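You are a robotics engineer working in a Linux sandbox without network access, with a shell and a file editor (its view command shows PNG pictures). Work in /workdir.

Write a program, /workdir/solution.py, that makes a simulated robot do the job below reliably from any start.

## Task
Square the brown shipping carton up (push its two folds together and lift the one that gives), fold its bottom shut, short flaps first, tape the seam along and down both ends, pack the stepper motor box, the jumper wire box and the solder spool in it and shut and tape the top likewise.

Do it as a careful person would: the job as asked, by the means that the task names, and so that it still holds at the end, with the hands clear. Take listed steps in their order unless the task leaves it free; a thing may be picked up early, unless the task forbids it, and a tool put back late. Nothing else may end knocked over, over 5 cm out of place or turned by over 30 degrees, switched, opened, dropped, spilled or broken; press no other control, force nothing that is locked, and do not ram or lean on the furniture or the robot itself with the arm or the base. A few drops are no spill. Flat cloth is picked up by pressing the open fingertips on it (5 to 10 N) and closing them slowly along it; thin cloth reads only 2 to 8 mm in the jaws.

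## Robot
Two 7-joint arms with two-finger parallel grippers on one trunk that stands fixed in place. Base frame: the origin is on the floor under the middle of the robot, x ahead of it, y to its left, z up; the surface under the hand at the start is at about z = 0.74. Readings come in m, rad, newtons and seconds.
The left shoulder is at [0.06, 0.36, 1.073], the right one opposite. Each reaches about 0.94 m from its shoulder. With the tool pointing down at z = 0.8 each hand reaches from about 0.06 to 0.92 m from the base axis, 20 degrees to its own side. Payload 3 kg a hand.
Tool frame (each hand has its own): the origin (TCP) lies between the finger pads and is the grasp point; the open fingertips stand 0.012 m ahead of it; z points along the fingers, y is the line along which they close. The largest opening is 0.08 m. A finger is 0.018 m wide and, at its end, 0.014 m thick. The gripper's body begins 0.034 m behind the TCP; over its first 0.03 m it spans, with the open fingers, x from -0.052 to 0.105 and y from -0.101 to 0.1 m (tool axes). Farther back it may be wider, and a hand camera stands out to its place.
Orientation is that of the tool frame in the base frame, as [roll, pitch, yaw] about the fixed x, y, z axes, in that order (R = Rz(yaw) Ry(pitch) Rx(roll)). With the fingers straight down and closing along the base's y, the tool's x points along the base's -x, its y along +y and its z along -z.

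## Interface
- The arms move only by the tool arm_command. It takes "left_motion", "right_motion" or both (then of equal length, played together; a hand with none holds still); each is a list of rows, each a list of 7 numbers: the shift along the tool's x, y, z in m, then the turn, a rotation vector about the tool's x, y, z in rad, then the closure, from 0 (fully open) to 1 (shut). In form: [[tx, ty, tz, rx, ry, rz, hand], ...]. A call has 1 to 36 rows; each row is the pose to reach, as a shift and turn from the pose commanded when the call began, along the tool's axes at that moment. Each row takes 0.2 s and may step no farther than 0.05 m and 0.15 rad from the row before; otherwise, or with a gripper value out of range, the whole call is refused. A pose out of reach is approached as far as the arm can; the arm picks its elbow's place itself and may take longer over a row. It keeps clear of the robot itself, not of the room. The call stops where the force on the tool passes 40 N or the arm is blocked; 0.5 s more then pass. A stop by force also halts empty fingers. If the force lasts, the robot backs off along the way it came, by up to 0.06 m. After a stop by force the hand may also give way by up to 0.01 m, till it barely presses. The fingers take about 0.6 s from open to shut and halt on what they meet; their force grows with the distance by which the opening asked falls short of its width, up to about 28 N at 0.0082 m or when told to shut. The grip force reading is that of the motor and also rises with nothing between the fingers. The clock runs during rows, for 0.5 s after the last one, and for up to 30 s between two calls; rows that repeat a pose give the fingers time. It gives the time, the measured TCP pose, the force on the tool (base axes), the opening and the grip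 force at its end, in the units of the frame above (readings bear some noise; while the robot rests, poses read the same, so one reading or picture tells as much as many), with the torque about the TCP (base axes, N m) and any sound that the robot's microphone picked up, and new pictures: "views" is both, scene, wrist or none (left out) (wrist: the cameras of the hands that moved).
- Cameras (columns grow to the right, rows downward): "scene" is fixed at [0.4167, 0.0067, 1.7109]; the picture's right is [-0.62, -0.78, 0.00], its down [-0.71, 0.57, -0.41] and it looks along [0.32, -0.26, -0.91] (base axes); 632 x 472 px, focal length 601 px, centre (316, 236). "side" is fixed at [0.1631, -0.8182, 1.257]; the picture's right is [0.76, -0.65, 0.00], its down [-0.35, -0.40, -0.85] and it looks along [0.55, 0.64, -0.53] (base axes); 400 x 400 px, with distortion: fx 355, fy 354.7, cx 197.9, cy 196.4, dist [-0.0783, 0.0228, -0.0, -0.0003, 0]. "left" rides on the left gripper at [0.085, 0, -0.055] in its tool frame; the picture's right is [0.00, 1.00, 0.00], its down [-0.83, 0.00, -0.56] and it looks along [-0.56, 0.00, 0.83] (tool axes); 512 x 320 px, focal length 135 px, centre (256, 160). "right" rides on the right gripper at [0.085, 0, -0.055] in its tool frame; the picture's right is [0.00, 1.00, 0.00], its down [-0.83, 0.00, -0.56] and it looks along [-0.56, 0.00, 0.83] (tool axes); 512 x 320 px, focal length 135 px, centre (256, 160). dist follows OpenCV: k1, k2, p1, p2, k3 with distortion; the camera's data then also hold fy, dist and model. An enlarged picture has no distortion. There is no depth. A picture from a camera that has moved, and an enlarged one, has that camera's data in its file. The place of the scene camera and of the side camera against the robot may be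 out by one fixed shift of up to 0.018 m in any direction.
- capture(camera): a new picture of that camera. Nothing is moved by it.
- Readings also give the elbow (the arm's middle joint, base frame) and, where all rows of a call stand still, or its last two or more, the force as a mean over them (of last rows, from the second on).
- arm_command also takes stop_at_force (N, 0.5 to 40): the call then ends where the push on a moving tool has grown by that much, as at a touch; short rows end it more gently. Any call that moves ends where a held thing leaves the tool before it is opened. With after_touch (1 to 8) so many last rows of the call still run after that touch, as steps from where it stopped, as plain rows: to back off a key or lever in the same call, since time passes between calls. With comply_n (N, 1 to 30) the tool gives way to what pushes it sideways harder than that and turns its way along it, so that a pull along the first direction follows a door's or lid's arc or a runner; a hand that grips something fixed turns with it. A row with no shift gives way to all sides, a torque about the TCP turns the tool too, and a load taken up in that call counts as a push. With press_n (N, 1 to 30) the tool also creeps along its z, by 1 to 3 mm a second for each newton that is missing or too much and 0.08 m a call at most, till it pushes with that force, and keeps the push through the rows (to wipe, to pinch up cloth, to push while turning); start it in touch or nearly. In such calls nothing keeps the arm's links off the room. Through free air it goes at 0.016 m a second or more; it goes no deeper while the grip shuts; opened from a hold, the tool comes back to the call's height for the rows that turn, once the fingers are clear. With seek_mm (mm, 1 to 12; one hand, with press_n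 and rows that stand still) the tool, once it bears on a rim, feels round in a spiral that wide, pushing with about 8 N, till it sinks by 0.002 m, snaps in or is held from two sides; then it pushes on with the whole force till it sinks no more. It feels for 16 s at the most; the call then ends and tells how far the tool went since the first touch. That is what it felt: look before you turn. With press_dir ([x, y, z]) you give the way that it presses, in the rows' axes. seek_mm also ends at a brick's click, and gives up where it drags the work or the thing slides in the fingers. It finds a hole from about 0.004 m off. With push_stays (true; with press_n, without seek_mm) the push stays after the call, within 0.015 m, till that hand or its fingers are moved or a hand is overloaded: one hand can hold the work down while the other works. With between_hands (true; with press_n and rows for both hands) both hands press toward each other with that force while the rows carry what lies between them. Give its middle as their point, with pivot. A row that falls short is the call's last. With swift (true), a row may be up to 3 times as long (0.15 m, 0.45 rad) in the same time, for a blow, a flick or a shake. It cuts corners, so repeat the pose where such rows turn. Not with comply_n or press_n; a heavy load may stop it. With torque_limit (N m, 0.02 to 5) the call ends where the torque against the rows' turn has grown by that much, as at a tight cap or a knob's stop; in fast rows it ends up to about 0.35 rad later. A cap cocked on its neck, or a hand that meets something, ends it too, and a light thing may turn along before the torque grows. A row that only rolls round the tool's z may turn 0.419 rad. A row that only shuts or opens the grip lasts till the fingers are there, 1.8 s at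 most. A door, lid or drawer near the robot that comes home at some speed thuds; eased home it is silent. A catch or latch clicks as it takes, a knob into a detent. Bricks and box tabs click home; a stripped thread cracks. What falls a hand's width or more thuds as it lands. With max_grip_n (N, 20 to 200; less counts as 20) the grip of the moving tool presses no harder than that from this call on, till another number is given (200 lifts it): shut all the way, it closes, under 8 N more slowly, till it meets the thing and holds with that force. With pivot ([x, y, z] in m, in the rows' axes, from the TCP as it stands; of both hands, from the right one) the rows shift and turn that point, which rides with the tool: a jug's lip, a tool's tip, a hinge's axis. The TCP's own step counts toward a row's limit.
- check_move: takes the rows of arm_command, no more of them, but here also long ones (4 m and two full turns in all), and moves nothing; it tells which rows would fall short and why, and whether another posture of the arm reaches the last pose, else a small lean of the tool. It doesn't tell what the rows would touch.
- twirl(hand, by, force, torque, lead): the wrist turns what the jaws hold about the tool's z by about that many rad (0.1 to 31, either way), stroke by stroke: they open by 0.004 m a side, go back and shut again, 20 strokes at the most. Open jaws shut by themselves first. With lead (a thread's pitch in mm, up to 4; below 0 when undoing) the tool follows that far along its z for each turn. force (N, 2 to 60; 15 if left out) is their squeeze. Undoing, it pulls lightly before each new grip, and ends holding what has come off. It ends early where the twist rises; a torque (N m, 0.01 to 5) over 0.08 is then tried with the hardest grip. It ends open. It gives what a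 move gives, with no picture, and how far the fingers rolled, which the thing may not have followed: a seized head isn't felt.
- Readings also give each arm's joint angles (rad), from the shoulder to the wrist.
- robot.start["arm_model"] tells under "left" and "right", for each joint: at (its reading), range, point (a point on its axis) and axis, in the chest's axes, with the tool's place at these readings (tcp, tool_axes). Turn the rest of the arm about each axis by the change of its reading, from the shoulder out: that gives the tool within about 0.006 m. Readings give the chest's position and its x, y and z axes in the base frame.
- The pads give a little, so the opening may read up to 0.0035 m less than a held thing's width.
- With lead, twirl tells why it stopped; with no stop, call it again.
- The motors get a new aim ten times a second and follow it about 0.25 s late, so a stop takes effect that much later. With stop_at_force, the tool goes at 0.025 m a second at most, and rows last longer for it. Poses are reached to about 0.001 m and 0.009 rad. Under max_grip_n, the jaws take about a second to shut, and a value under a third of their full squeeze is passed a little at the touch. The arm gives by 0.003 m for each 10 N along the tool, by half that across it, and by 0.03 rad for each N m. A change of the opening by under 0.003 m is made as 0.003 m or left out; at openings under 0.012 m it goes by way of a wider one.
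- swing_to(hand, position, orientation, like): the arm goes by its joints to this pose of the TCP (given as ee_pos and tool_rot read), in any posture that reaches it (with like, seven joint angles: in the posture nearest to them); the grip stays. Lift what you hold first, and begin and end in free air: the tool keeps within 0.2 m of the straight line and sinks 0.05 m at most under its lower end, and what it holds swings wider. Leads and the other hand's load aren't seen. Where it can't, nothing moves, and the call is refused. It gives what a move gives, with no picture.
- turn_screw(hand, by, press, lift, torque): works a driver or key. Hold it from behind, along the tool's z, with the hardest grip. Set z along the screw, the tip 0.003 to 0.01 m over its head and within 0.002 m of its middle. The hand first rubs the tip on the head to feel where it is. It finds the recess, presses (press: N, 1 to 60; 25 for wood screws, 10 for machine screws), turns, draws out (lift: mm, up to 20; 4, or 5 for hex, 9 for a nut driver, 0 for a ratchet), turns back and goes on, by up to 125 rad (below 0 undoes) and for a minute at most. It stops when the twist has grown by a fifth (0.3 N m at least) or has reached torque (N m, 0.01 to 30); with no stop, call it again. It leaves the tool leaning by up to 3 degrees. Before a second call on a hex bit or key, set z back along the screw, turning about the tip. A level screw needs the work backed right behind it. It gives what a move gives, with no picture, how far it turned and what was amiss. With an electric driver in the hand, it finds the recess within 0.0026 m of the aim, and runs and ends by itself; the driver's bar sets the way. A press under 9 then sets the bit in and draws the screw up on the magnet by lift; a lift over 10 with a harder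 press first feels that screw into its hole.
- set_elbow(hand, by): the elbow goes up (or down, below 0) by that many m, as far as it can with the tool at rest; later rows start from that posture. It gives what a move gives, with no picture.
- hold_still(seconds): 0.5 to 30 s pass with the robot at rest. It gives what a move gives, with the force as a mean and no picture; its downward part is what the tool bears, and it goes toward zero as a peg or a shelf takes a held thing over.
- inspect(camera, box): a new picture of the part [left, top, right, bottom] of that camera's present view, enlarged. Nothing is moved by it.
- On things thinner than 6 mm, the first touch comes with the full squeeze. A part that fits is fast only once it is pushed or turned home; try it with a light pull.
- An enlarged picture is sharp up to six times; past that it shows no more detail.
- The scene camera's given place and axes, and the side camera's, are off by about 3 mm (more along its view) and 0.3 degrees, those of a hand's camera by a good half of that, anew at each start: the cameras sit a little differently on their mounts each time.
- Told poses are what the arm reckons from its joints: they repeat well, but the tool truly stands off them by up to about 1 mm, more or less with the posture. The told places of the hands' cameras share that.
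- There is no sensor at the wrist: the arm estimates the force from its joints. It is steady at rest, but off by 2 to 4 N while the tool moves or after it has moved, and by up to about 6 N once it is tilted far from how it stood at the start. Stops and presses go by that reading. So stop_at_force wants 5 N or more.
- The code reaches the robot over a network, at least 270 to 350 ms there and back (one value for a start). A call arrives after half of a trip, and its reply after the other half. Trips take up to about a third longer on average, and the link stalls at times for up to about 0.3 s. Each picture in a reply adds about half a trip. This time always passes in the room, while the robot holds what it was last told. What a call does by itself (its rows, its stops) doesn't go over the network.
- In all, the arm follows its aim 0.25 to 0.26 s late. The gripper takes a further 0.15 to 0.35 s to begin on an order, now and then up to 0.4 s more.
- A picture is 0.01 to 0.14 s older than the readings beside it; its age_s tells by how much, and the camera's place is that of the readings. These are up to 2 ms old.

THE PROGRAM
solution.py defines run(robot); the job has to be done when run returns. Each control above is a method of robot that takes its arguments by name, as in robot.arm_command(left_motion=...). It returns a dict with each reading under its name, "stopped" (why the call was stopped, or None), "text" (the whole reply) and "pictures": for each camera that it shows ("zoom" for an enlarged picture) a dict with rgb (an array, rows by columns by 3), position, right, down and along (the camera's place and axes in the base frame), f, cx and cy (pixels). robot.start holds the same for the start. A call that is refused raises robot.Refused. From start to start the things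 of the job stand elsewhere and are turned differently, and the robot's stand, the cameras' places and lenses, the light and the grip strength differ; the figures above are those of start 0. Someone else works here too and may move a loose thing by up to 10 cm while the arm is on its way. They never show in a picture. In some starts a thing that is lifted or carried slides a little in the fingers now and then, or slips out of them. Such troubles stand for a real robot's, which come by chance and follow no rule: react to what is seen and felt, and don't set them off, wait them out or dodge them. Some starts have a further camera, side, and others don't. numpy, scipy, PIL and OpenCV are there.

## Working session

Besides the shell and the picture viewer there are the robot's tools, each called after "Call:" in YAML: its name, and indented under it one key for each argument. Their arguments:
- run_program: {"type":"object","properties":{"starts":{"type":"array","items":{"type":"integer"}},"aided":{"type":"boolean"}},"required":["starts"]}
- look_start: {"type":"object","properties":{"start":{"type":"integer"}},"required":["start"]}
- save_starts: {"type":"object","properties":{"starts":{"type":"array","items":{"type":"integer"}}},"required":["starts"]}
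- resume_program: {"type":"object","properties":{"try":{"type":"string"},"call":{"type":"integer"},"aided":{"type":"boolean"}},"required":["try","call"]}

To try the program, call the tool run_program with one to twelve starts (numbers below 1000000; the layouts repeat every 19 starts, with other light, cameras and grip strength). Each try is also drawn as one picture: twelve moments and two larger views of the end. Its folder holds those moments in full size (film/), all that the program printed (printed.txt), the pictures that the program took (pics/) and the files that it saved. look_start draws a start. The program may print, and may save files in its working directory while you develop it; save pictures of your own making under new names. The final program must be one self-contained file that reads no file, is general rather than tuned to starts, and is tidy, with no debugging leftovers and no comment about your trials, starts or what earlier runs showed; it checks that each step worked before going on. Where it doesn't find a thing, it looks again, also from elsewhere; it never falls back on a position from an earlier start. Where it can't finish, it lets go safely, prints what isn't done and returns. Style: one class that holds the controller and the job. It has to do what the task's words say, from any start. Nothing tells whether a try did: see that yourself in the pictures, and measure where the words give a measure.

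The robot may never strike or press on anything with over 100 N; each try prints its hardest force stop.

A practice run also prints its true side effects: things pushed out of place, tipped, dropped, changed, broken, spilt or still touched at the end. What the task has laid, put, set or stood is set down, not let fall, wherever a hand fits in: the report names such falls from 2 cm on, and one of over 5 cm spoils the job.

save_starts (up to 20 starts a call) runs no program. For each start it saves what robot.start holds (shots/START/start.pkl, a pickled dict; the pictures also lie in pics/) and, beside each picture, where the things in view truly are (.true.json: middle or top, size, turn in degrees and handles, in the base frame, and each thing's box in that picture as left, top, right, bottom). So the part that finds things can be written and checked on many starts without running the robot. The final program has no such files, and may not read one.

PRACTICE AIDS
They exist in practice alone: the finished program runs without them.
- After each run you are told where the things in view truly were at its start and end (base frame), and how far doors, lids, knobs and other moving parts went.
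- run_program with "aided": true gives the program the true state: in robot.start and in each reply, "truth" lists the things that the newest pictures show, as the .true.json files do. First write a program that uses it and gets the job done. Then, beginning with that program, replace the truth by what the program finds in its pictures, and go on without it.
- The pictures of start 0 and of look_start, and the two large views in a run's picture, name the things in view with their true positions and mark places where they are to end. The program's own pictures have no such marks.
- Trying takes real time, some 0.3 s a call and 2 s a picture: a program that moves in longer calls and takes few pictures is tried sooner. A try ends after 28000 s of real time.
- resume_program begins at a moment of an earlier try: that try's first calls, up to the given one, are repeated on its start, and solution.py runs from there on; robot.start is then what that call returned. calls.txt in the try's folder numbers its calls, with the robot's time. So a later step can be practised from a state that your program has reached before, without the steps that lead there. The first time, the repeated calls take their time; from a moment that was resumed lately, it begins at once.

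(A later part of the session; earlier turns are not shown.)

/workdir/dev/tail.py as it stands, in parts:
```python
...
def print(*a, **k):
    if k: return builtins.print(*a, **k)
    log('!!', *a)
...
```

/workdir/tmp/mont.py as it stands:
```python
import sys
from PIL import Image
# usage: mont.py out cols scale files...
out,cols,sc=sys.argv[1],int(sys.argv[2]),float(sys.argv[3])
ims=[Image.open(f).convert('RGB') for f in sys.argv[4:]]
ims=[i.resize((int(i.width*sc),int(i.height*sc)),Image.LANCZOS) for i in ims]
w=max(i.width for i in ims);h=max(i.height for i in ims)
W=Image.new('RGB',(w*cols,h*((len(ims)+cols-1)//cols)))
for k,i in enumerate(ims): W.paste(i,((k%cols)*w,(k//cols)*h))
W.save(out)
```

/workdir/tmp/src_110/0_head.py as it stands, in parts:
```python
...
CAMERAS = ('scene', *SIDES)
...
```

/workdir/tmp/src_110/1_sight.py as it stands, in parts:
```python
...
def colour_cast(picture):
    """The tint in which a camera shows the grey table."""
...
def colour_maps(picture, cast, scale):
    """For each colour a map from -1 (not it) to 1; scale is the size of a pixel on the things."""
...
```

```bash
cd /workdir; cat src/5_items.py src/6_job.py src/7_run.txt
```

```text
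    # ------------------------------------------------------------------ the things to pack

    def things_besides(self, name):
        return [(*self.items[other], SIZES[other]) for other in self.items if other != name]

    def best_grasp(self, name, boxes, lean):
        """The left hand's easiest (yaw, lean) on a thing, or None."""
        place, yaw = self.items[name]
        room, yaw = max((ease('left', place + grip_height(name), yaw + turn, lean, boxes)
                         - abs(wrap(yaw + turn + 70)) / 1e5, yaw + turn) for turn in range(0, 360, SYMMETRY[name]))
        return (yaw, lean) if room > 0 else None

    def packing_grasp(self, name, ignored=None):
        """The grasp with which a thing can be packed when its turn has come, or None."""
        later = list(STACK)[list(STACK).index(name) + 1:]
        boxes = [(*self.items[other], SIZES[other]) for other in later if other in self.items and other != ignored]
        return self.best_grasp(name, boxes + OPEN_CARTON, STACK[name][2])

    def room_aside(self, name, places, yaw):
        """How far a thing at these places is from where the carton is turned about and worked on."""
        points = outline(name, places, yaw)
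        lane = np.array([0.5, 0, TABLE]), 0, (0.36 if name == STEPPER else 0.28, 1, 0.1)
        turning = np.linalg.norm(points - STATION, axis=-1) - 0.148
        return np.min([turning] + [distance(points, box) for box in [lane] + self.flat_lane], axis=(0, -1))

    def in_the_way(self):
        """The things that lie where the carton needs room, or where they can't be taken up for packing."""
        return [name for name in STACK
                if self.room_aside(name, *self.items[name]) < 0 or not self.best_grasp(name, OPEN_CARTON, STACK[name][2])]

    def best_spot(self, name, boxes, lean, aside):
        """(merit, place, yaw) of a free spot where a thing can be set down with this lean and is easy to pack from."""
        order = list(STACK)
        leaving = self.in_the_way() if aside else []
        later = [(*self.items[other], SIZES[other]) for other in order[order.index(name) + 1:]
                 if other in self.items and other not in leaving]
        hands = [(self.items[other][0] + grip_height(other), down(*self.packing_grasp(other, name)))
                 for other in order[:order.index(name)] if other in self.items and self.packing_grasp(other, name)]
        best = -np.inf, None, None
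        for yaw in range(-195, 31, 15):
            places = spots_to_pack_from(name, yaw)
            needed = np.minimum(ease('left', places + grip_height(name), yaw, lean, boxes),
                                np.min([distance(outline(name, places, yaw), box) for box in boxes], axis=(0, -1)) - 0.008)
            if aside:
                needed = np.minimum(needed, self.room_aside(name, places, yaw) - 0.006)
            places, needed = places[needed > 0], needed[needed > 0]
            wanted = np.min([ease('left', places + grip_height(name), yaw, STACK[name][2], later + OPEN_CARTON)]
                            + [2 * hand_clearance(point - places, axes, [(0 * Z, yaw, SIZES[name])]) - 0.004
                               for point, axes in hands], axis=0)
            merit = (np.minimum(needed, 0.012) + np.clip(wanted, -0.02, 0.012) + 0.02 * (wanted > 0.004)
                     - np.linalg.norm(places[:, :2] - PARKING[name], axis=1) / 8)
            best = max([best, *((value, place, yaw) for value, place in zip(merit, places))], key=lambda spot: spot[0])
        return best

    def plan_shift(self, name, carton, aside):
        """A move that carries the named thing, or one that hinders its grasp, to a good spot; or None."""
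        apart = {other: np.linalg.norm(self.items[other][0] - self.items[name][0]) for other in self.items}
        for mover in sorted(apart, key=apart.get):
            rest = [(*self.items[other], SIZES[other]) for other in self.items if other not in (name, mover)] + carton
            boxes = self.things_besides(mover) + carton
            grasps = filter(None, (self.best_grasp(mover, boxes, lean) for lean in LEANS))
            if apart[mover] < 0.16 and any(self.best_grasp(name, rest, lean) for lean in LEANS):
                plans = [(*self.best_spot(mover, boxes, grasp[1], aside), grasp) for grasp in grasps]
                _, place, yaw, grasp = max(plans, key=lambda plan: plan[0], default=(None,) * 4)
                if place is not None and (mover == name or np.linalg.norm(place - self.items[mover][0]) > 0.025):
                    return (mover, (place, self.items[mover][1] + yaw - grasp[0]),
                            partial(self.shift_item, mover, grasp, (place, yaw), boxes))
        return None

    def plan_slide(self, name, carton):
        """A move that draws a thing that can't be gripped where it lies to an easier place; or None."""
        (place, yaw), boxes = self.items[name], self.things_besides(name) + carton
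        shifts = np.array([rot(Z, way) @ X * length for way in range(0, 360, 15) for length in (0.03, 0.06, 0.09, 0.12)])
        shifts = shifts[(place + shifts)[:, 1] < max(place[1], 0.21) + 0.001]
        tracks = place + shifts[:, None] * np.linspace(0.2, 1, 5)[:, None]
        room = np.min([distance(outline(name, tracks, yaw), box) for box in boxes], axis=(0, 2, 3))
        gain = np.max([ease('left', place + shifts + grip_height(name), yaw + turn, lean, boxes)
                       for turn, lean in product(range(0, 360, SYMMETRY[name]), (0, 25))], axis=0)
        for shift in shifts[np.argsort(np.linalg.norm(shifts, axis=1) / 50 - gain - np.minimum(room, 0.005) * 20)[:8]]:
            if pose := best_press(place + Z * SIZES[name][2], shift, boxes):
                return name, (place + shift, yaw), partial(self.slide_item, name, shift, *pose)
        return None

    def make_way(self, waiting, carton, aside):
        """Plans moves, each (thing, its new pose, action), until no thing is waiting any more, and makes the first."""
        items, plans = self.items, []
        for order in permutations(waiting()):
            self.items, moves = dict(items), []
            while (names := [name for name in (*order, *STACK) if name in waiting()]) and len(moves) < 7:
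                move = self.plan_shift(names[0], carton, aside) or self.plan_slide(names[0], carton)
                if not move:
                    break
                moves.append(move)
                self.items[move[0]] = move[1]
            plans += [(bool(names), len(moves), moves[0])] if moves else []
            if not names and len(moves) <= len(order):
                break
        self.items = items
        if not plans:
            raise RuntimeError('a thing to pack is out of reach')
        name, pose, action = min(plans, key=lambda plan: plan[:2])[2]
        action()
        self.items[name] = pose

    def uncover(self, name):
        """Lifts the open carton aside and draws out the thing that lay under its flap."""
        (place, yaw), across = self.items[name], rot(Z, STATION_YAW) @ Y
        shift = across * np.sign((place - STATION) @ across) * 0.08
        boxes = [(centre - shift - X * 0.02, *rest) for centre, *rest in OPEN_CARTON]
        self.swivel(*self.find_standing(RIM_UPRIGHT, (0, SPREAD))[:2], RIM_UPRIGHT, boxes[0][0])
        self.go_home()
        if pose := best_press(place + Z * SIZES[name][2], shift, boxes + self.things_besides(name)):
            self.slide_item(name, shift, *pose)
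            self.items[name] = place + shift, yaw

    def slide_item(self, name, shift, hand, yaw, lean):
        """Presses a hand's fingertips on a thing and draws it over the table."""
        point = self.items[name][0] + unit(shift) * 0.008 + Z * SIZES[name][2]
        press, back = touching(point, Z, down(yaw, lean), 0.85) - Z * 0.003, down(yaw, lean) @ Z * -0.09
        self.reach_in(hand, self.turning(hand, press + back + Z * 0.12, yaw, lean) + [(press + back, None, 0.85)])
        self.expect(name, *self.items[name])
        self.confirm([hand])
        self.move_hand(hand, [(press + back / 6, None, None, 0.07), (press, None, None, 0.015),
                              (press + shift, None, None, 0.05), (press + shift + back / 3,), (press + shift + Z * 0.2,)])

    def take_item(self, name, yaw, lean):
        """Looks at a thing from close by, grips it and lifts it a little."""
        place, first = self.items[name]
        model = partial(placed, HUES[name], height=place[2] - TABLE)
        self.reach_in('left', self.turning('left', np.r_[place[:2], CARRY_HEIGHT], yaw, lean)
                      + [(place + grip_height(name) + Z * 0.065, None, 0)])
        (x, y, seen), sure = self.measure(model, (*place[:2], first), first_steps(name), ['left'])
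        turn = wrap(seen - first, SYMMETRY[name])
        if sure > 0.45:
            self.items[name] = np.array([x, y, place[2]]), seen
        if sure <= 0.45 or np.hypot(x - place[0], y - place[1]) > 0.012 or abs(turn) > 10:
            raise RuntimeError(f'the {name} has been moved')
        tcp = self.items[name][0] + grip_height(name)
        self.move(left=[(tcp + Z * 0.065, down(yaw + turn, lean)), (tcp + Z * 0.03,), (tcp, None, None, 0.06)])
        self.taken = tcp, yaw + turn, lean
        self.seize('left', 20)
        self.carry('left', [(tcp + Z * 0.02, None, None, 0.05)])

    def set_down(self, tcp):
        """Lowers the thing in the left hand until it stands. The fingers open only a little, so as not to jam against flaps."""
        self.move(left=(tcp - Z * 0.006,), speed=0.02, stop_at_force=6, may_stop=True)
        self.release('left', 1 - (self.gap('left') + 0.008) / OPENING)
        self.move(left=[self.shifted('left', Z * 0.03) + (None, None, 0.06), (np.r_[tcp[:2], CARRY_HEIGHT], None, 0)])

    def put_item_back(self):
        tcp, yaw, lean = self.taken
        above = np.r_[self.aim['left'][0][:2], CARRY_HEIGHT]
        self.carry('left', [(above,)] + self.turning('left', np.r_[tcp[:2], CARRY_HEIGHT], yaw, lean, lean, above)
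                   + [(tcp + Z * 0.02, None, None, 0.1)])
        self.set_down(tcp)

    def shift_item(self, name, grasp, spot, boxes):
        """Carries a thing to a spot, no higher than it has to."""
        self.take_item(name, *grasp)
        start, end = self.items[name][0], spot[0]
        track = np.linspace(start, end, 30)
        in_line = [box[2][2] for box in boxes if distance(track, box).min() < 0.13]
        lift = grip_height(name) + Z * (max(in_line, default=0) + 0.018)
        self.carry('left', [(start + lift,)] + self.turning('left', end + lift, spot[1], grasp[1], grasp[1], start + lift)
                   + [(end + grip_height(name) + Z * 0.015, None, None, 0.1)])
        self.set_down(end + grip_height(name))

    def slot(self, name):
        """Where a thing belongs in the carton."""
        return self.carton[0] + rot(Z, self.carton[1]) @ Y * STACK[name][0] + Z * STACK[name][1]

    def lower_into(self, name):
        """Carries the thing in the left hand into the carton."""
        tcp, lean = self.slot(name) + grip_height(name), STACK[name][2]
        above = np.r_[self.aim['left'][0][:2], CARRY_HEIGHT]
        self.carry('left', [(above,)]
                   + self.turning('left', np.r_[tcp[:2], CARRY_HEIGHT], self.carton[1] - 90, lean, self.taken[2], above))
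        self.carry('left', [(tcp + Z * 0.075, None, None, 0.15), (tcp + Z * 0.045, None, None, 0.04)])
        self.set_down(tcp)

    def find_inside(self, name):
        """Looks down into the carton. Gives the thing's (place, yaw) if it lies in there."""
        (centre, yaw), slot = self.carton, self.slot(name)
        model, steps = partial(placed, LOOKS[name]), (*first_steps(name), 0)
        self.move(left=self.turning('left', np.r_[slot[:2], CARRY_HEIGHT], yaw - 90, STACK[name][2]))
        found, sure = self.measure(model, [(*slot[:2], yaw + turn, slot[2] - TABLE) for turn in range(0, 360, 90)], steps, ['left'])
        if sure < 0.65:
            floors = [(0.0035 + 0.03 * layer,) for layer in range(list(STACK).index(name) + 1)]
            found, sure = self.search(model, floors, steps, 'left', (), (centre, yaw, (LENGTH, WIDTH, HEIGHT)))
        if sure > (0.6 if name == STEPPER else 0.25):           # the stepper box has its colours in common with the others
            return np.r_[found[:2], TABLE + found[3]], found[2]
        return None

    # ------------------------------------------------------------------ the job
    # Each stage first looks. It tells True if it sees its work done, and otherwise works on it.

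    def lay_ready(self):
        """Moves the things out of the way, and then the flat carton into place."""
        centre, angle = self.flat = self.find_flat(self.flat)
        self.align_scene_camera(centre, angle)
        path = flat_path(centre, angle)
        self.flat_lane = [(*pose, (FLAT_LENGTH, FLAT_WIDTH, 0.013)) for pose in path + flat_path(*path[-1])]
        self.find_items(STACK, ['scene', 'left'])
        self.go_home()
        self.expect(FLAT, centre, angle)
        if self.in_the_way():
            self.make_way(self.in_the_way, self.flat_lane[:1], aside=True)
        elif abs(angle - 90) < 6 and np.linalg.norm(centre - FLAT_PLACE) < 0.012:
            return True
        elif np.linalg.norm((centre - SHOULDER)[:2]) > 0.77:
            self.drag_flat(centre, TURNING_PLACE)
            self.flat = TURNING_PLACE, angle
        else:
            self.turn_flat(centre, angle)
            self.flat = path[-1]

    def square_carton(self):
        offset = X * (FLAT_LENGTH - LENGTH) / 2
        if self.lying is not None:
            middle, angle, wall = self.find_lying()
            if wall > 68:
                return True
            if wall > 12:
                return self.square_up(middle - rot(Z, angle) @ offset, angle, int(wall))
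        if self.lay_ready():
            centre, angle = self.flat
            self.lying = (*(centre + rot(Z, angle) @ (offset + X * 0.015))[:2], angle, 80)
            self.square_up(centre, angle)

    def turn_bottom_up(self):
        if self.carton:
            with suppress(LookupError):
                return bool(self.find_standing(RIM_BOTTOM_UP, (0, 0)))
        middle, angle, wall = self.find_lying()
        self.carton = None
        middle = middle - rot(Z, angle) @ X * WIDTH * cos(wall) / 2 + Z * 0.0785
        self.roll_over(middle, angle - 90, 0.113, Z * 0.042, STATION + Z * 0.126, 0, 0.165, 0)
        self.carton = STATION, 90

    def line_up(self, goal, rim, *flaps):
        """Brings the open carton into place. Until its bottom is taped, it has to be held square too."""
        centre, yaw, skew, _, _ = self.find_standing(rim, *flaps)
        if abs(yaw - STATION_YAW) < 6 and np.linalg.norm(centre - goal) < 0.02 and (abs(skew) < 6 or self.taped):
            return True
        self.swivel(centre, yaw, rim, goal)

    def open_wide(self):
        if self.line_up(STATION, RIM_UPRIGHT, (0, 0), (0, SPREAD)):
            return self.found[-1] < -35 or self.spread_long_flaps(*self.carton, RIM_UPRIGHT)

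    def shut_short_flaps(self, rim, long):
        centre, yaw, _, short, _ = self.find_standing(rim, (0, long), (88, long))
        if short > 55:
            return True
        self.fold_short_flaps(centre, yaw, rim)

    def shut_long_flaps(self, rim, long):
        centre, yaw, _, _, long = self.find_standing(rim, (88, long), (88, 42))
        if long > 25:
            return True
        self.fold_long_flaps(centre, yaw, rim, int(long) - 6)

    def lay_gun_ready(self, rim):
        """A gun that has fallen is drawn into the open, laid on its plate and turned so that it can be gripped."""
        centre, turned = self.carton
        place, yaw, turn = self.find_gun(['scene', 'right'], standing_carton(rim, *centre[:2], turned, 0, 88, 45)[0][1])
        if turn in (90, 270):
            self.topple_gun(place, yaw, turn)
        elif place[1] > -0.34 or abs(yaw - GUN_YAW) > 70 and np.linalg.norm(place - CLEARING) > 0.05:
            carton = centre, turned, (LENGTH + 0.01, WIDTH + 0.01, 0.22)
            _, *grasp = max((ease('right', place + Z * 0.064, turn, lean, [carton], 0.1) - abs(lean) / 1e4, turn, lean)
                            for turn, lean in product(range(-60, 196, 15), (0, -12, -22, 35)))
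            self.slide_gun(place, [place - Y * 0.12] * bool(place[1] > -0.34) + [CLEARING], *grasp)
        elif abs(yaw - GUN_YAW) > 70 and not turn:
            self.steer_gun(place, yaw)
        elif turn:
            self.flip_gun(place, yaw)
        else:
            return True

    def tape_seam(self, rim):
        if not self.lay_gun_ready(rim):
            return False
        if self.taped == rim:
            shift, turn = (np.linalg.norm(now - first) for now, first in zip(self.gun, self.gun_home))
            if shift > 0.025 or turn > 15:
                self.take_gun()
                return self.put_gun_back()
        self.go_home()
        centre, yaw, _, _, long = self.find_standing(rim, (88, 40), (88, 88))
        if long > 75 and self.taped == rim:
            return True
        if not ready_for_tape(centre, yaw, rim):
            middle = Z * (rim - TABLE - HEIGHT / 2)
            self.roll_over(centre + middle, yaw, 0.078, X * -0.03, TAPING_PLACE + middle, STATION_YAW, middle[2] + 0.012, 15, by=0)
            self.carton = TAPING_PLACE, STATION_YAW
            return False
        self.hold_flaps_shut(centre, yaw, rim)
        self.take_gun()
        self.run_tape(centre, yaw, rim)
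        self.put_gun_back()
        self.move(left=self.shifted('left', Z * 0.1))

    def turn_upright(self):
        centre, yaw, *_ = self.find_standing(RIM_BOTTOM_UP, (90, 90))
        self.roll_over(centre + Z * 0.126, yaw, 0.078, 0 * Z, STATION + Z * 0.113, STATION_YAW, 0.182, 15)
        self.expect(ON_END, STATION, STATION_YAW)
        self.roll_over(STATION + Z * 0.113, STATION_YAW, 0.078, Z * 0.01 - X * 0.03, STATION + Z * 0.052, STATION_YAW, 0.14, 15)
        self.carton = STATION, STATION_YAW
        self.go_home()
        return bool(self.find_standing(RIM_UPRIGHT, (0, 0)))

    def pack(self, name):
        if not self.open_wide():
            return False
        if self.brought != name:
            self.find_items(self.items, ['scene', 'left'], self.sought(*self.found)[0][1])
            self.go_home()
            along, across, _ = abs((self.items[name][0] - STATION) @ rot(Z, STATION_YAW))
            if along < 0.13 and across < 0.165:
                return self.uncover(name)
            grasp = self.packing_grasp(name)
            if not grasp:
                return self.make_way(lambda: [] if self.packing_grasp(name) else [name], OPEN_CARTON, aside=False)
            self.take_item(name, *grasp)
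            self.brought = name
            self.lower_into(name)
        inside = self.find_inside(name)
        if not inside:
            self.brought = None
            return False
        along, across, _ = (inside[0] - self.slot(name)) @ rot(Z, self.carton[1])
        if name == JUMPER or abs(across) < 0.009 or abs(along) > 0.014:
            del self.items[name]
            return True
        self.items[name] = inside
        self.take_item(name, self.carton[1] - 90, np.interp(STACK[name][0] + across, *zip(STACK[STEPPER][::2], STACK[SPOOL][::2])))
        self.lower_into(name)

    def stages(self):
        closing = {rim: [(f"fold the {end}'s short flaps", partial(self.shut_short_flaps, rim, long)),
                         (f"fold the {end}'s long flaps", partial(self.shut_long_flaps, rim, long)),
                         (f'tape the {end}', partial(self.tape_seam, rim))]
                   for rim, long, end in ((RIM_BOTTOM_UP, 0, 'bottom'), (RIM_UPRIGHT, SPREAD, 'top'))}
        return [('square the carton up', self.square_carton),
                ('turn it bottom up', self.turn_bottom_up),
                ('line it up', partial(self.line_up, TAPING_PLACE, RIM_BOTTOM_UP, (0, 0))),
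                *closing[RIM_BOTTOM_UP],
                ('turn it upright', self.turn_upright),
                ("open the top's long flaps", self.open_wide),
                *((f'pack the {name}', partial(self.pack, name)) for name in STACK),
                *closing[RIM_UPRIGHT]]

    def back_off(self):
        """Sets down what the hands hold and takes them clear."""
        for hand, put_back in (('right', self.put_gun_back), ('left', self.put_item_back)) * 2:
            if self.holds(hand):
                with suppress(RuntimeError):
                    put_back()
        for hand in filter(self.holds, SIDES):
            self.move_hand(hand, (np.r_[self.aim[hand][0][:2], TABLE + TIP],), stop_at_force=8, may_stop=True)
        self.loaded.clear()
        self.move(**{hand: [(None, None, 0)] * 3 + [self.shifted(hand, Z * 0.1 * (self.aim[hand][0][2] < 1.03))] for hand in SIDES},
                  may_stop=True)
        self.go_home()

    def see_through(self, stage):
        troubles = 0
        for _ in range(40):
            try:
                self.go_home()
                if stage():
                    return
            except (RuntimeError, self.robot.Refused) as trouble:
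                print(f'Starting over, since {trouble}.')
                troubles += 4 if 'force' in str(trouble) or 'blocked' in str(trouble) else 1
                if troubles > 12:
                    break
                self.back_off()
        raise RuntimeError('it failed again and again')

    def do_job(self):
        stages = self.stages()
        try:
            self.go_home()
            self.learn_cameras()
            while stages:
                self.see_through(stages[0][1])
                del stages[0]
            self.go_home()
        except Exception as trouble:
            with suppress(RuntimeError, self.robot.Refused):
                self.back_off()
            print(f'Stopped, since {trouble}. Not done:', '; '.join(name for name, _ in stages) or 'taking the hands home')


def run(robot):
    CartonPacker(robot).do_job()
```

```bash
cd /workdir; cat dev/build.sh dev/final.sh dev/j.py dev/t.sh; ls runs/110_start1005/pics | wc -l; ls runs/110_start1005/pics | tail -30
```

```text
#!/bin/bash
# build.sh exp.py [try call] : dev build of solution.py
cd /workdir
python3 - "$@" <<'P'
import sys,glob,pickle
s=''.join(open(f).read() for f in sorted(glob.glob('src/[0-9]_*.py')))
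R={}
if len(sys.argv)>2:
    st=pickle.load(open(sorted(glob.glob(f'runs/{sys.argv[2]}*/states.pkl'),key=len)[0],'rb')); n=int(sys.argv[3]); R={'n':n,'state':st[n]}
s+=f'\n\nRESUME={R!r}\n'+open('dev/tail.py').read()+open(sys.argv[1]).read()
open('solution.py','w').write(s); compile(s,'s','exec')
P
#!/bin/bash
cd /workdir; cat src/[0-9]_*.py src/7_run.txt > solution.py; python3 -m py_compile solution.py; wc solution.py
def main(b): b.job()
#!/bin/bash
cd /workdir; for d in runs/$1_start*; do [ -d $d ] || continue; echo "$d $(grep -ac 'snap, rip' $d/log.txt) $(grep -a '== DONE' $d/log.txt)"; grep -a -A1 '^!!' $d/log.txt | grep -av '^--' | sed 's/Starting over, since //; s/a move was cut short (stopped in//; s/; the commanded.*//; s/ stopped in row.*//' | cut -c1-110 | paste - - | cut -c1-170; done
608
518_zoom.json
518_zoom.png
519_zoom.json
519_zoom.png
521_scene.json
521_scene.png
522_right.json
522_right.png
523_zoom.json
523_zoom.png
524_zoom.json
524_zoom.png
525_zoom.json
525_zoom.png
526_zoom.json
526_zoom.png
528_scene.json
528_scene.png
529_right.json
529_right.png
530_zoom.json
530_zoom.png
531_zoom.json
531_zoom.png
532_zoom.json
532_zoom.png
533_zoom.json
533_zoom.png
535_zoom.json
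535_zoom.png
```

```bash
cd /workdir/runs/110_start1005/pics; ls *.png | tail -14 | tr '\n' ' '; cd /workdir; P=runs/110_start1005/pics; python3 tmp/mont.py tmp/m.png 4 0.6 $(ls $P/*.png | tail -12); cat dev/tail.py
```

```text
519_zoom.png 521_scene.png 522_right.png 523_zoom.png 524_zoom.png 525_zoom.png 526_zoom.png 528_scene.png 529_right.png 530_zoom.png 531_zoom.png 532_zoom.png 533_zoom.png 535_zoom.png 

# ======================= development harness =======================
import sys, re, pickle, traceback
np.set_printoptions(precision=4, suppress=True, linewidth=200)
LOG = open('log.txt', 'w')
def log(*a): print(*a, file=LOG, flush=True)
A = np.array
class Dev(CartonPacker):
    def __init__(s, robot):
        s.T = {}; s.stage_no = 0; s.n = RESUME.get('n', 0); s.states = {}; s.pend = None
        super().__init__(robot)
        s.__dict__.update(pickle.loads(RESUME['state']) if RESUME else {})
        if RESUME and 'gun_home' not in pickle.loads(RESUME['state']): s.gun = None
        s.note(robot.start)
        for c in s.cameras.values(): c.setdefault('shift', np.zeros(3))
    def note(s, o):
        for t in o.get('truth', []) or []: s.T[t['name'].replace('brown shipping carton', 'c')] = dict(t, n=s.n)
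    def save(s):
        s.states[s.n] = pickle.dumps({k: v for k, v in s.__dict__.items() if k not in ('robot', 'reading', 'T', 'n', 'states', 'pend', 'views', 'sought', 'vlog') and not callable(v)})
        if s.pend:
            tag, hs, o = s.pend; s.pend = None
            extra = [re.sub(r'out of reach, approached as far as the arm can: row \d+', 'out of reach', l)[:140] for l in o['text'].split('\n') if l and not l.startswith(('time_s', 'left_', 'right_', 'chest', 'left joints', 'right joints', 'stops so far'))]
            out = f"#{s.n} t{o['time_s']:.0f} {tag}"
            for h in hs:
                e = np.round((s.pose(h)[0] - s.aim[h][0]) * 1000).astype(int); q = A(o[h + '_joint angles'])
                lo, hi = A(s.robot.start.get('arm_model', LIM)[h]['range']).T if False else LIM
                m = np.minimum(q - lo, hi - q)
                out += f" |{h[0]} e{e.tolist()} F{np.round(o[h + '_force']).astype(int).tolist()}" + (f" gap{o[h + '_finger_gap'] * 1000:.1f}" if o[h + '_grasp_force'] > 5 else '') + (f" LIM q{np.round(q, 2).tolist()}" if m.min() < .15 else '')
            log(out.replace(', ', ','), *extra)
    def call(s, control, **k):
        s.save(); s.n += 1
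        if s.n == RESUME.get('n', 0) + 760: raise SystemError('call cap')
        try: o = super().call(control, **k)
        except Exception as e:
            log('#', s.n, 'REFUSED', control, str(e)[:300]); raise
        if o.get('pictures'): s.note(o); Dev.lastpic = list(o['pictures'].values())[0]['rgb']
        if control in ('arm_command', 'swing_to'):
            tag = [f.name for f in traceback.extract_stack() if f.name not in ('call', 'move', 'move_both', 'move_hand', 'carry', 'swing', 'grip', '<listcomp>', '<lambda>')][-1]
            s.pend = (tag[:12], [h for h in SIDES if h + '_motion' in k or k.get('hand') == h], o)
        return o
    def finish(s):
        s.save(); pickle.dump(s.states, open('states.pkl', 'wb'))
    def peek(s, *cams, tag=''):
        n0 = s.n + 1
        for c in cams or ('scene',): s.call('capture', camera=c)
        new = {k: t for k, t in s.T.items() if t['n'] >= n0}
        log('   PEEK', s.n, tag, ' '.join(''.join(w[0] for w in k.split()[1:]) + ':%.0f' % t['now'] for k, t in sorted(new.items()) if 'now' in t),
            *[f"{k[:8]}:{t.get('centre', t.get('top'))} y{t.get('yaw')}" + (f" t{t['tilt']}" if t.get('tilt') else '') for k, t in new.items() if k == 'c inside' or ('I' in tag and k in SIZES) or ('G' in tag and 'tape' in k)])
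        return new
    def true_flat(s):
        new = s.peek('scene')
        if 'c back wall' not in new: new.update(s.peek('right', 'left'))
        a = A(new['c back wall']['pivot']); u = unit(np.cross(A(new['c back wall']['axis']) * [1, 1, 0], Z)); a[2] = TABLE
        log('   flat', a + .185 * u, np.degrees(np.arctan2(u[1], u[0])))
        return a + 0.185 * u, np.degrees(np.arctan2(u[1], u[0]))
    def true_box(s, near, tag=''):
        t = s.peek('scene', tag=tag)['c inside']
        return A([*t['top'][:2], TABLE]), near + wrap(t['yaw'] - near, 180)
    def true_side(s):
        new = s.peek('scene'); t = new['c inside']; a = wrap(t['yaw'] + 90, 180)
        c = A([*t['top'][:2], TABLE]) + rot(Z, a) @ A([.045, -.0765 * cos(180 - s.T['c back wall']['now']), 0])
        log('   side', c, a); return c, a
    def zoom(s, cam, p, size):
        if cam in SIDES or not hasattr(s, 'cam_' + cam):
            c = s.call('capture', camera=cam)['pictures'][cam]; setattr(s, 'cam_' + cam, dict(c, rgb=np.zeros(c['rgb'].shape[:2] + (0,))))
        c = getattr(s, 'cam_' + cam)
        d = A(p) - c['position']; z = d @ c['along']; u = c['cx'] + c['f'] * (d @ c['right']) / z; v = c['cy'] + c['f'] * (d @ c['down']) / z; r = c['f'] * size / z / 2
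        H, W = c['rgb'].shape[:2]
        return s.call('inspect', camera=cam, box=[int(max(0, u - r)), int(max(0, v - r)), int(min(W, u + r)), int(min(H, v + r))])
    def tr(s, model, found):
        """truth against a fit"""
        T = {k: t for k, t in s.T.items() if t['n'] >= s.n - 2}; fn = getattr(model, 'func', model).__name__
        try:
            if fn == 'resting_gun':
                w = T['red tape gun']; name = GUN; per = 360; d = A(w['centre']) - w['handles'][0]; yaw = w['yaw']
                if found[3] == 180: yaw = np.degrees(np.arctan2(d[1], d[0])) + 10.9
                t = (*(w['handles'][0] + rot(Z, yaw) @ rot(Y, -found[4]) @ rot(X, found[3]) @ A([.125, .029, 0]))[:2], yaw); extra = f" tilt{w['tilt']} dz{d[2] * 1e3:.0f}" if w['tilt'] or found[3] else ''
            elif fn == 'placed':
                name = [k for k, v in [*LOOKS.items(), *HUES.items()] if v is model.args[0]][0]
                if name == FLAT:
                    w = T['c back wall']; a = A(w['pivot']); u = unit(np.cross(A(w['axis']) * [1, 1, 0], Z)); t = (*(a + .185 * u)[:2], np.degrees(np.arctan2(u[1], u[0]))); per = 180
                elif name == ON_END: return name
                else: w = T[name]; t = (*w['centre'][:2], w['yaw'] - 90); per = 1 if name == SPOOL else 360
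                extra = f" tilt{w['tilt']}" if w.get('tilt') else ''
            else:
                name = fn[:8]; per = 180; extra = ' T ' + ' '.join(''.join(w[0] for w in k.split()[1:]) + ':%.0f' % t['now'] for k, t in sorted(T.items()) if 'now' in t and (k == 'c back wall' or abs(t['now']) > 1.5 and 'flap' in k and abs(t['now'] - 90) > .7))
                ws = [t for k, t in T.items() if 'wall' in k]; b = T['c back wall']; c = T['c']
                t = (*((A(b['centre']) + c['centre']) / 2)[:2], c['yaw'])
            return f"{name[:8]} err({(found[0] - t[0]) * 1e3:.0f},{(found[1] - t[1]) * 1e3:.0f},{wrap(found[2] - t[2], per):.1f}){extra}"
        except KeyError:
            if fn == 'resting_gun': return GUN
            if fn != 'placed' and 'c inside' in T:
                w = T['c inside']; return f"{name} err~({(found[0] - w['top'][0]) * 1e3:.0f},{(found[1] - w['top'][1]) * 1e3:.0f},{wrap(found[2] - w['yaw'], 180):.1f}){extra}"
            return name[:8] + (extra if fn != 'placed' else '')
    def measure(s, model, guess, steps, cameras, screens=()):
        f, q = super().measure(model, guess, steps, cameras, screens)
        who = traceback.extract_stack()[-2].name
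        log(f"   m{s.n} {who[:4]} {''.join(c[0] for c in cameras)} q{q * 100:.0f} ({f[0]:.3f},{f[1]:.3f},{','.join('%.0f' % v for v in f[2:])}) d{np.hypot(*(f[:2] - np.atleast_2d(guess)[0][:2])) * 1e3:.0f}", s.tr(model, f))
        if os.environ.get('DRAW', '1'):
            ims = []
            for v in s.views:
                im = np.ascontiguousarray(v['rgb'][..., ::-1]); im[v['free'] == 0] //= 2
                for _, parts in model(*f): cv2.drawContours(im, cv2.findContours(silhouette(v, parts), cv2.RETR_LIST, cv2.CHAIN_APPROX_NONE)[0], -1, (0, 255, 255), 1)
                ims.append(cv2.resize(im, (400, 250)))
            if ims: cv2.imwrite(f'm{s.n:03d}.jpg', np.hstack(ims))
        return f, q
    def search(s, model, rest, steps, camera, *a):
        f, q = super().search(model, rest, steps, camera, *a)
        log(f"   s{s.n} {camera} q{q * 100:.0f}", '' if f is None else f"({f[0]:.3f},{f[1]:.3f},{','.join('%.0f' % v for v in f[2:])}) " + s.tr(model, f)); return f, q
    def job(s, last=99):
        if not s.cameras: s.go_home(); s.learn_cameras()
        st = s.stages()
        for i in range(s.stage_no, min(last, len(st))):
            s.stage_no = i; s.save(); log(f'== {i} {st[i][0]} @{s.n} t{s.reading["time_s"]:.0f}'); s.see_through(st[i][1])
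        s.stage_no = i + 1; s.go_home(); log('== DONE', s.n)
import os, builtins
def print(*a, **k):
    if k: return builtins.print(*a, **k)
    log('!!', *a)
LIM = A([[-2.86, -1.73, -2.86, 0.1, -2.86, -0.58, -3.65], [2.86, 1.73, 2.86, 3.04, 2.86, 3.12, 2.08]])
def run(robot):
    b = Dev(robot)
    try: main(b)
    except Exception:
        log(traceback.format_exc()[-500:]); b.peek('scene', 'left', 'right', tag='IG')
    finally: b.finish()
_cg = CartonPacker.carry_gun
def _cg2(s, path):
    try: _cg(s, path)
    finally:
        if s.reading.get('pictures', {}).get('right') is not None or True:
            p = getattr(s, 'lastpic', None)
            if p is not None:
                g = p[..., 1]; r, c = g.shape; log('   gunsit', np.median(g[:r // 2, c * 2 // 5:c * 3 // 5]), round(g.mean() / 3))
Dev.carry_gun = _cg2
```

View /workdir/tmp/m.png

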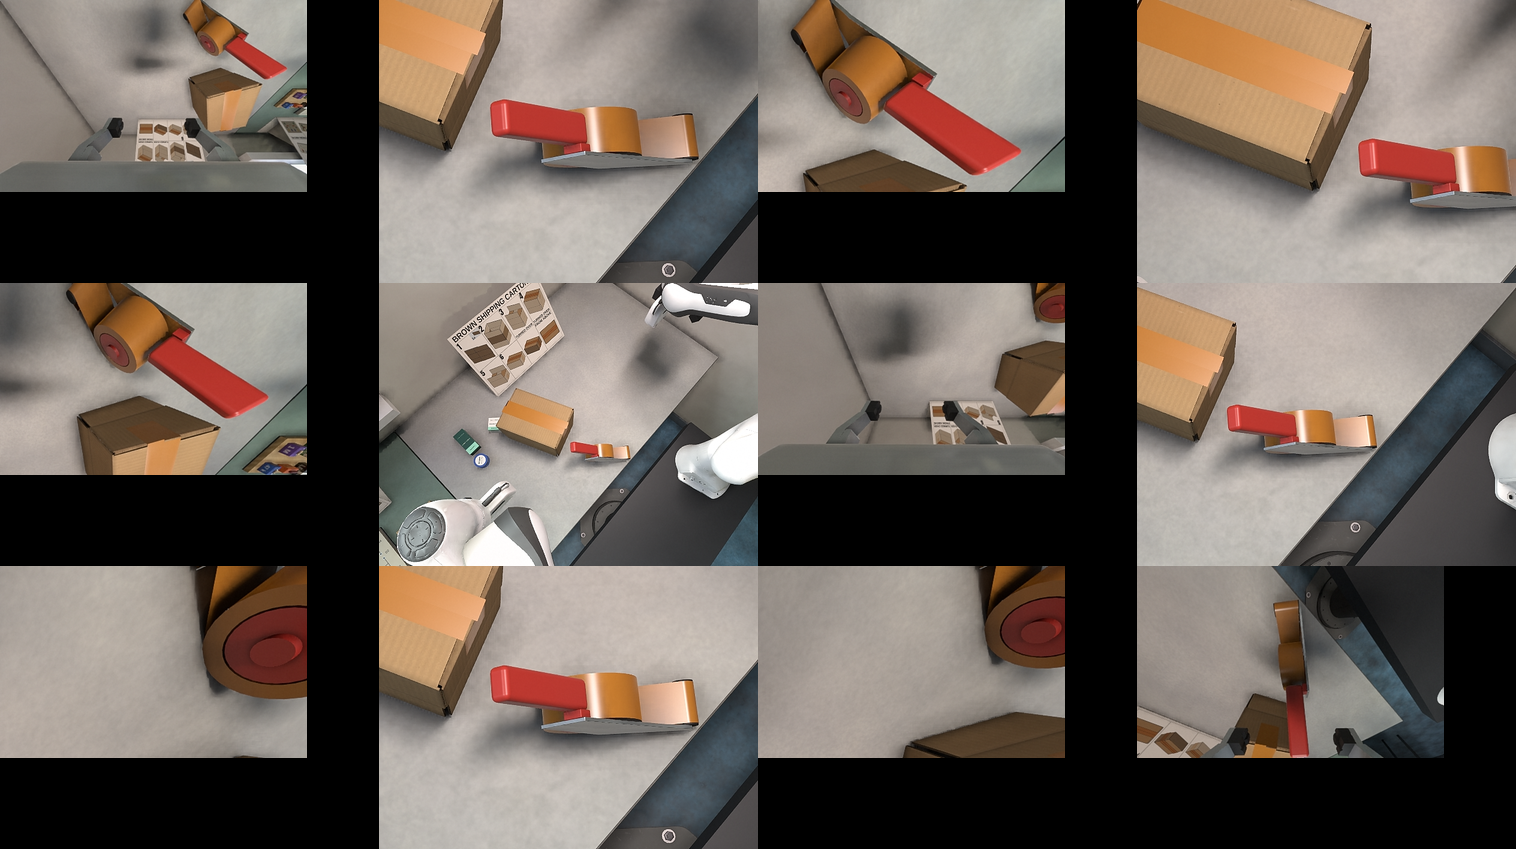

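```bash
cd /workdir; cat runs/110_start1005/pics/535_zoom.json; grep -n "" runs/110_start1005/calls.txt | sed -n '215,300p' | awk '{printf "%s %s %s; ", $1,$2,$4}'
```

```text
{"position": [0.2909, -0.1829, 1.0558], "right": [-0.6463, 0.7631, 0.0015], "down": [0.6298, 0.5324, 0.5656], "along": [0.4307, 0.3665, -0.8247], "f": 184.9, "cx": 256.7, "cy": 219.7, "age_s": 0.033}215:215 351.8 swing_to; 216:216 354.0 swing_to; 217:217 354.4 inspect; 218:218 354.9 inspect; 219:219 355.4 inspect; 220:220 358.0 arm_command; 221:221 358.3 capture; 222:222 359.4 capture; 223:223 360.7 inspect; 224:224 361.3 inspect; 225:225 361.9 inspect; 226:226 362.4 inspect; 227:227 363.0 inspect; 228:228 366.1 arm_command; 229:229 366.5 inspect; 230:230 367.1 inspect; 231:231 367.7 inspect; 232:232 369.3 arm_command; 233:233 372.1 arm_command; 234:234 374.6 arm_command; 235:235 375.1 inspect; 236:236 378.1 arm_command; 237:237 380.2 arm_command; 238:238 382.1 arm_command; 239:239 388.5 arm_command; 240:240 388.9 capture; 241:241 392.2 arm_command; 242:242 392.6 capture; 243:243 395.6 arm_command; 244:244 399.1 arm_command; 245:245 400.2 arm_command; 246:246 401.3 arm_command; 247:247 405.6 arm_command; 248:248 407.1 arm_command; 249:249 413.1 arm_command; 250:250 416.5 arm_command; 251:251 418.2 arm_command; 252:252 420.1 arm_command; 253:253 423.9 arm_command; 254:254 426.3 arm_command; 255:255 428.6 arm_command; 256:256 431.6 arm_command; 257:257 433.0 arm_command; 258:258 436.5 swing_to; 259:259 439.1 swing_to; 260:260 439.5 inspect; 261:261 440.1 inspect; 262:262 442.3 arm_command; 263:263 442.7 capture; 264:264 443.7 capture; 265:265 445.3 inspect; 266:266 445.9 inspect; 267:267 446.6 inspect; 268:268 447.3 inspect; 269:269 450.2 arm_command; 270:270 450.6 capture; 271:271 451.8 capture; 272:272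 452.7 inspect; 273:273 453.3 inspect; 274:274 454.1 inspect; 275:275 454.6 inspect; 276:276 457.9 arm_command; 277:277 458.4 inspect; 278:278 461.6 arm_command; 279:279 463.1 arm_command; 280:280 465.0 swing_to; 281:281 465.4 inspect; 282:282 465.9 inspect; 283:283 468.1 arm_command; 284:284 468.4 capture; 285:285 469.7 capture; 286:286 471.1 inspect; 287:287 471.6 inspect; 288:288 472.4 inspect; 289:289 472.9 inspect; 290:290 475.2 arm_command; 291:291 475.5 capture; 292:292 476.8 capture; 293:293 477.6 inspect; 294:294 478.2 inspect; 295:295 481.5 arm_command; 296:296 481.8 inspect; 297:297 484.2 arm_command; 298:298 485.9 arm_command; 299:299 487.5 swing_to; 300:300 487.9 inspect; # Notes (dev only)
```

```bash
cd /workdir; mkdir -p tmp; cat > tmp/g17.py <<'E'
import sys, json, glob, numpy as np, cv2
from PIL import Image
src=''.join(open(f).read() for f in sorted(glob.glob('src/[0-9]_*.py')))
exec(src)
np.set_printoptions(precision=3, suppress=True, linewidth=200)
D='runs/110_start1005/pics/'
def load(n):
    f=glob.glob(D+f'{n:03d}_*.png')[0]; c=json.load(open(f[:-4]+'.json'))
    c={k:(np.array(v) if isinstance(v,list) else v) for k,v in c.items()}; c['rgb']=np.array(Image.open(f).convert('RGB')); return c
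firsts=sorted(glob.glob(D+'00*.png')); print(firsts)
cast={}
for f in firsts:
    for k in CAMERAS:
        if f.endswith(k+'.png') and int(f[-len(k)-8:-len(k)-5])>0: cast[k]=colour_cast(load(int(f[-len(k)-8:-len(k)-5])))
print(cast)
def view(n,cam,mid=np.array([.37,-.1,.8])):
    p=load(n); scale=np.clip((mid-p['position'])@p['along'],.08,None)/p['f']
    free=np.ones(p['rgb'].shape[:2],np.uint8)
    return dict(p,scale=scale,free=free,**colour_maps(p,cast[cam],scale))
if __name__=='__main__':
    vs=[view(523,'scene'),view(524,'right')] if 0 else None
    for n in range(518,536):
        try: p=load(n); print(n,p['position'],p['f'],p['rgb'].shape)
        except IndexError: pass
E
python3 tmp/g17.py
```

```text
['runs/110_start1005/pics/000_left.png', 'runs/110_start1005/pics/000_right.png', 'runs/110_start1005/pics/000_scene.png', 'runs/110_start1005/pics/000_side.png', 'runs/110_start1005/pics/005_scene.png', 'runs/110_start1005/pics/006_left.png', 'runs/110_start1005/pics/007_right.png', 'runs/110_start1005/pics/009_scene.png']
{'scene': array([ 0.055, -0.031,  0.   ]), 'left': array([-0.008, -0.001,  0.   ]), 'right': array([ 0.053, -0.041,  0.   ])}
518 [0.332 0.085 1.735] 1345.5 (472, 632, 3)
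519 [ 0.365 -0.329  1.136] 272.6 (320, 512, 3)
521 [0.332 0.085 1.735] 408.8 (472, 632, 3)
522 [ 0.365 -0.329  1.136] 134.6 (320, 512, 3)
523 [0.332 0.085 1.735] 1411.7 (472, 632, 3)
524 [ 0.365 -0.329  1.136] 297.1 (320, 512, 3)
525 [0.332 0.085 1.735] 1427.3 (472, 632, 3)
526 [ 0.365 -0.329  1.136] 261.1 (320, 512, 3)
528 [0.332 0.085 1.735] 408.8 (472, 632, 3)
529 [ 0.415 -0.56   1.106] 134.6 (320, 512, 3)
530 [0.332 0.085 1.735] 1015.4 (472, 632, 3)
531 [ 0.415 -0.56   1.106] 444.1 (320, 512, 3)
532 [0.332 0.085 1.735] 1411.7 (472, 632, 3)
533 [ 0.415 -0.56   1.106] 341.9 (320, 512, 3)
535 [ 0.291 -0.183  1.056] 184.9 (320, 512, 3)
```

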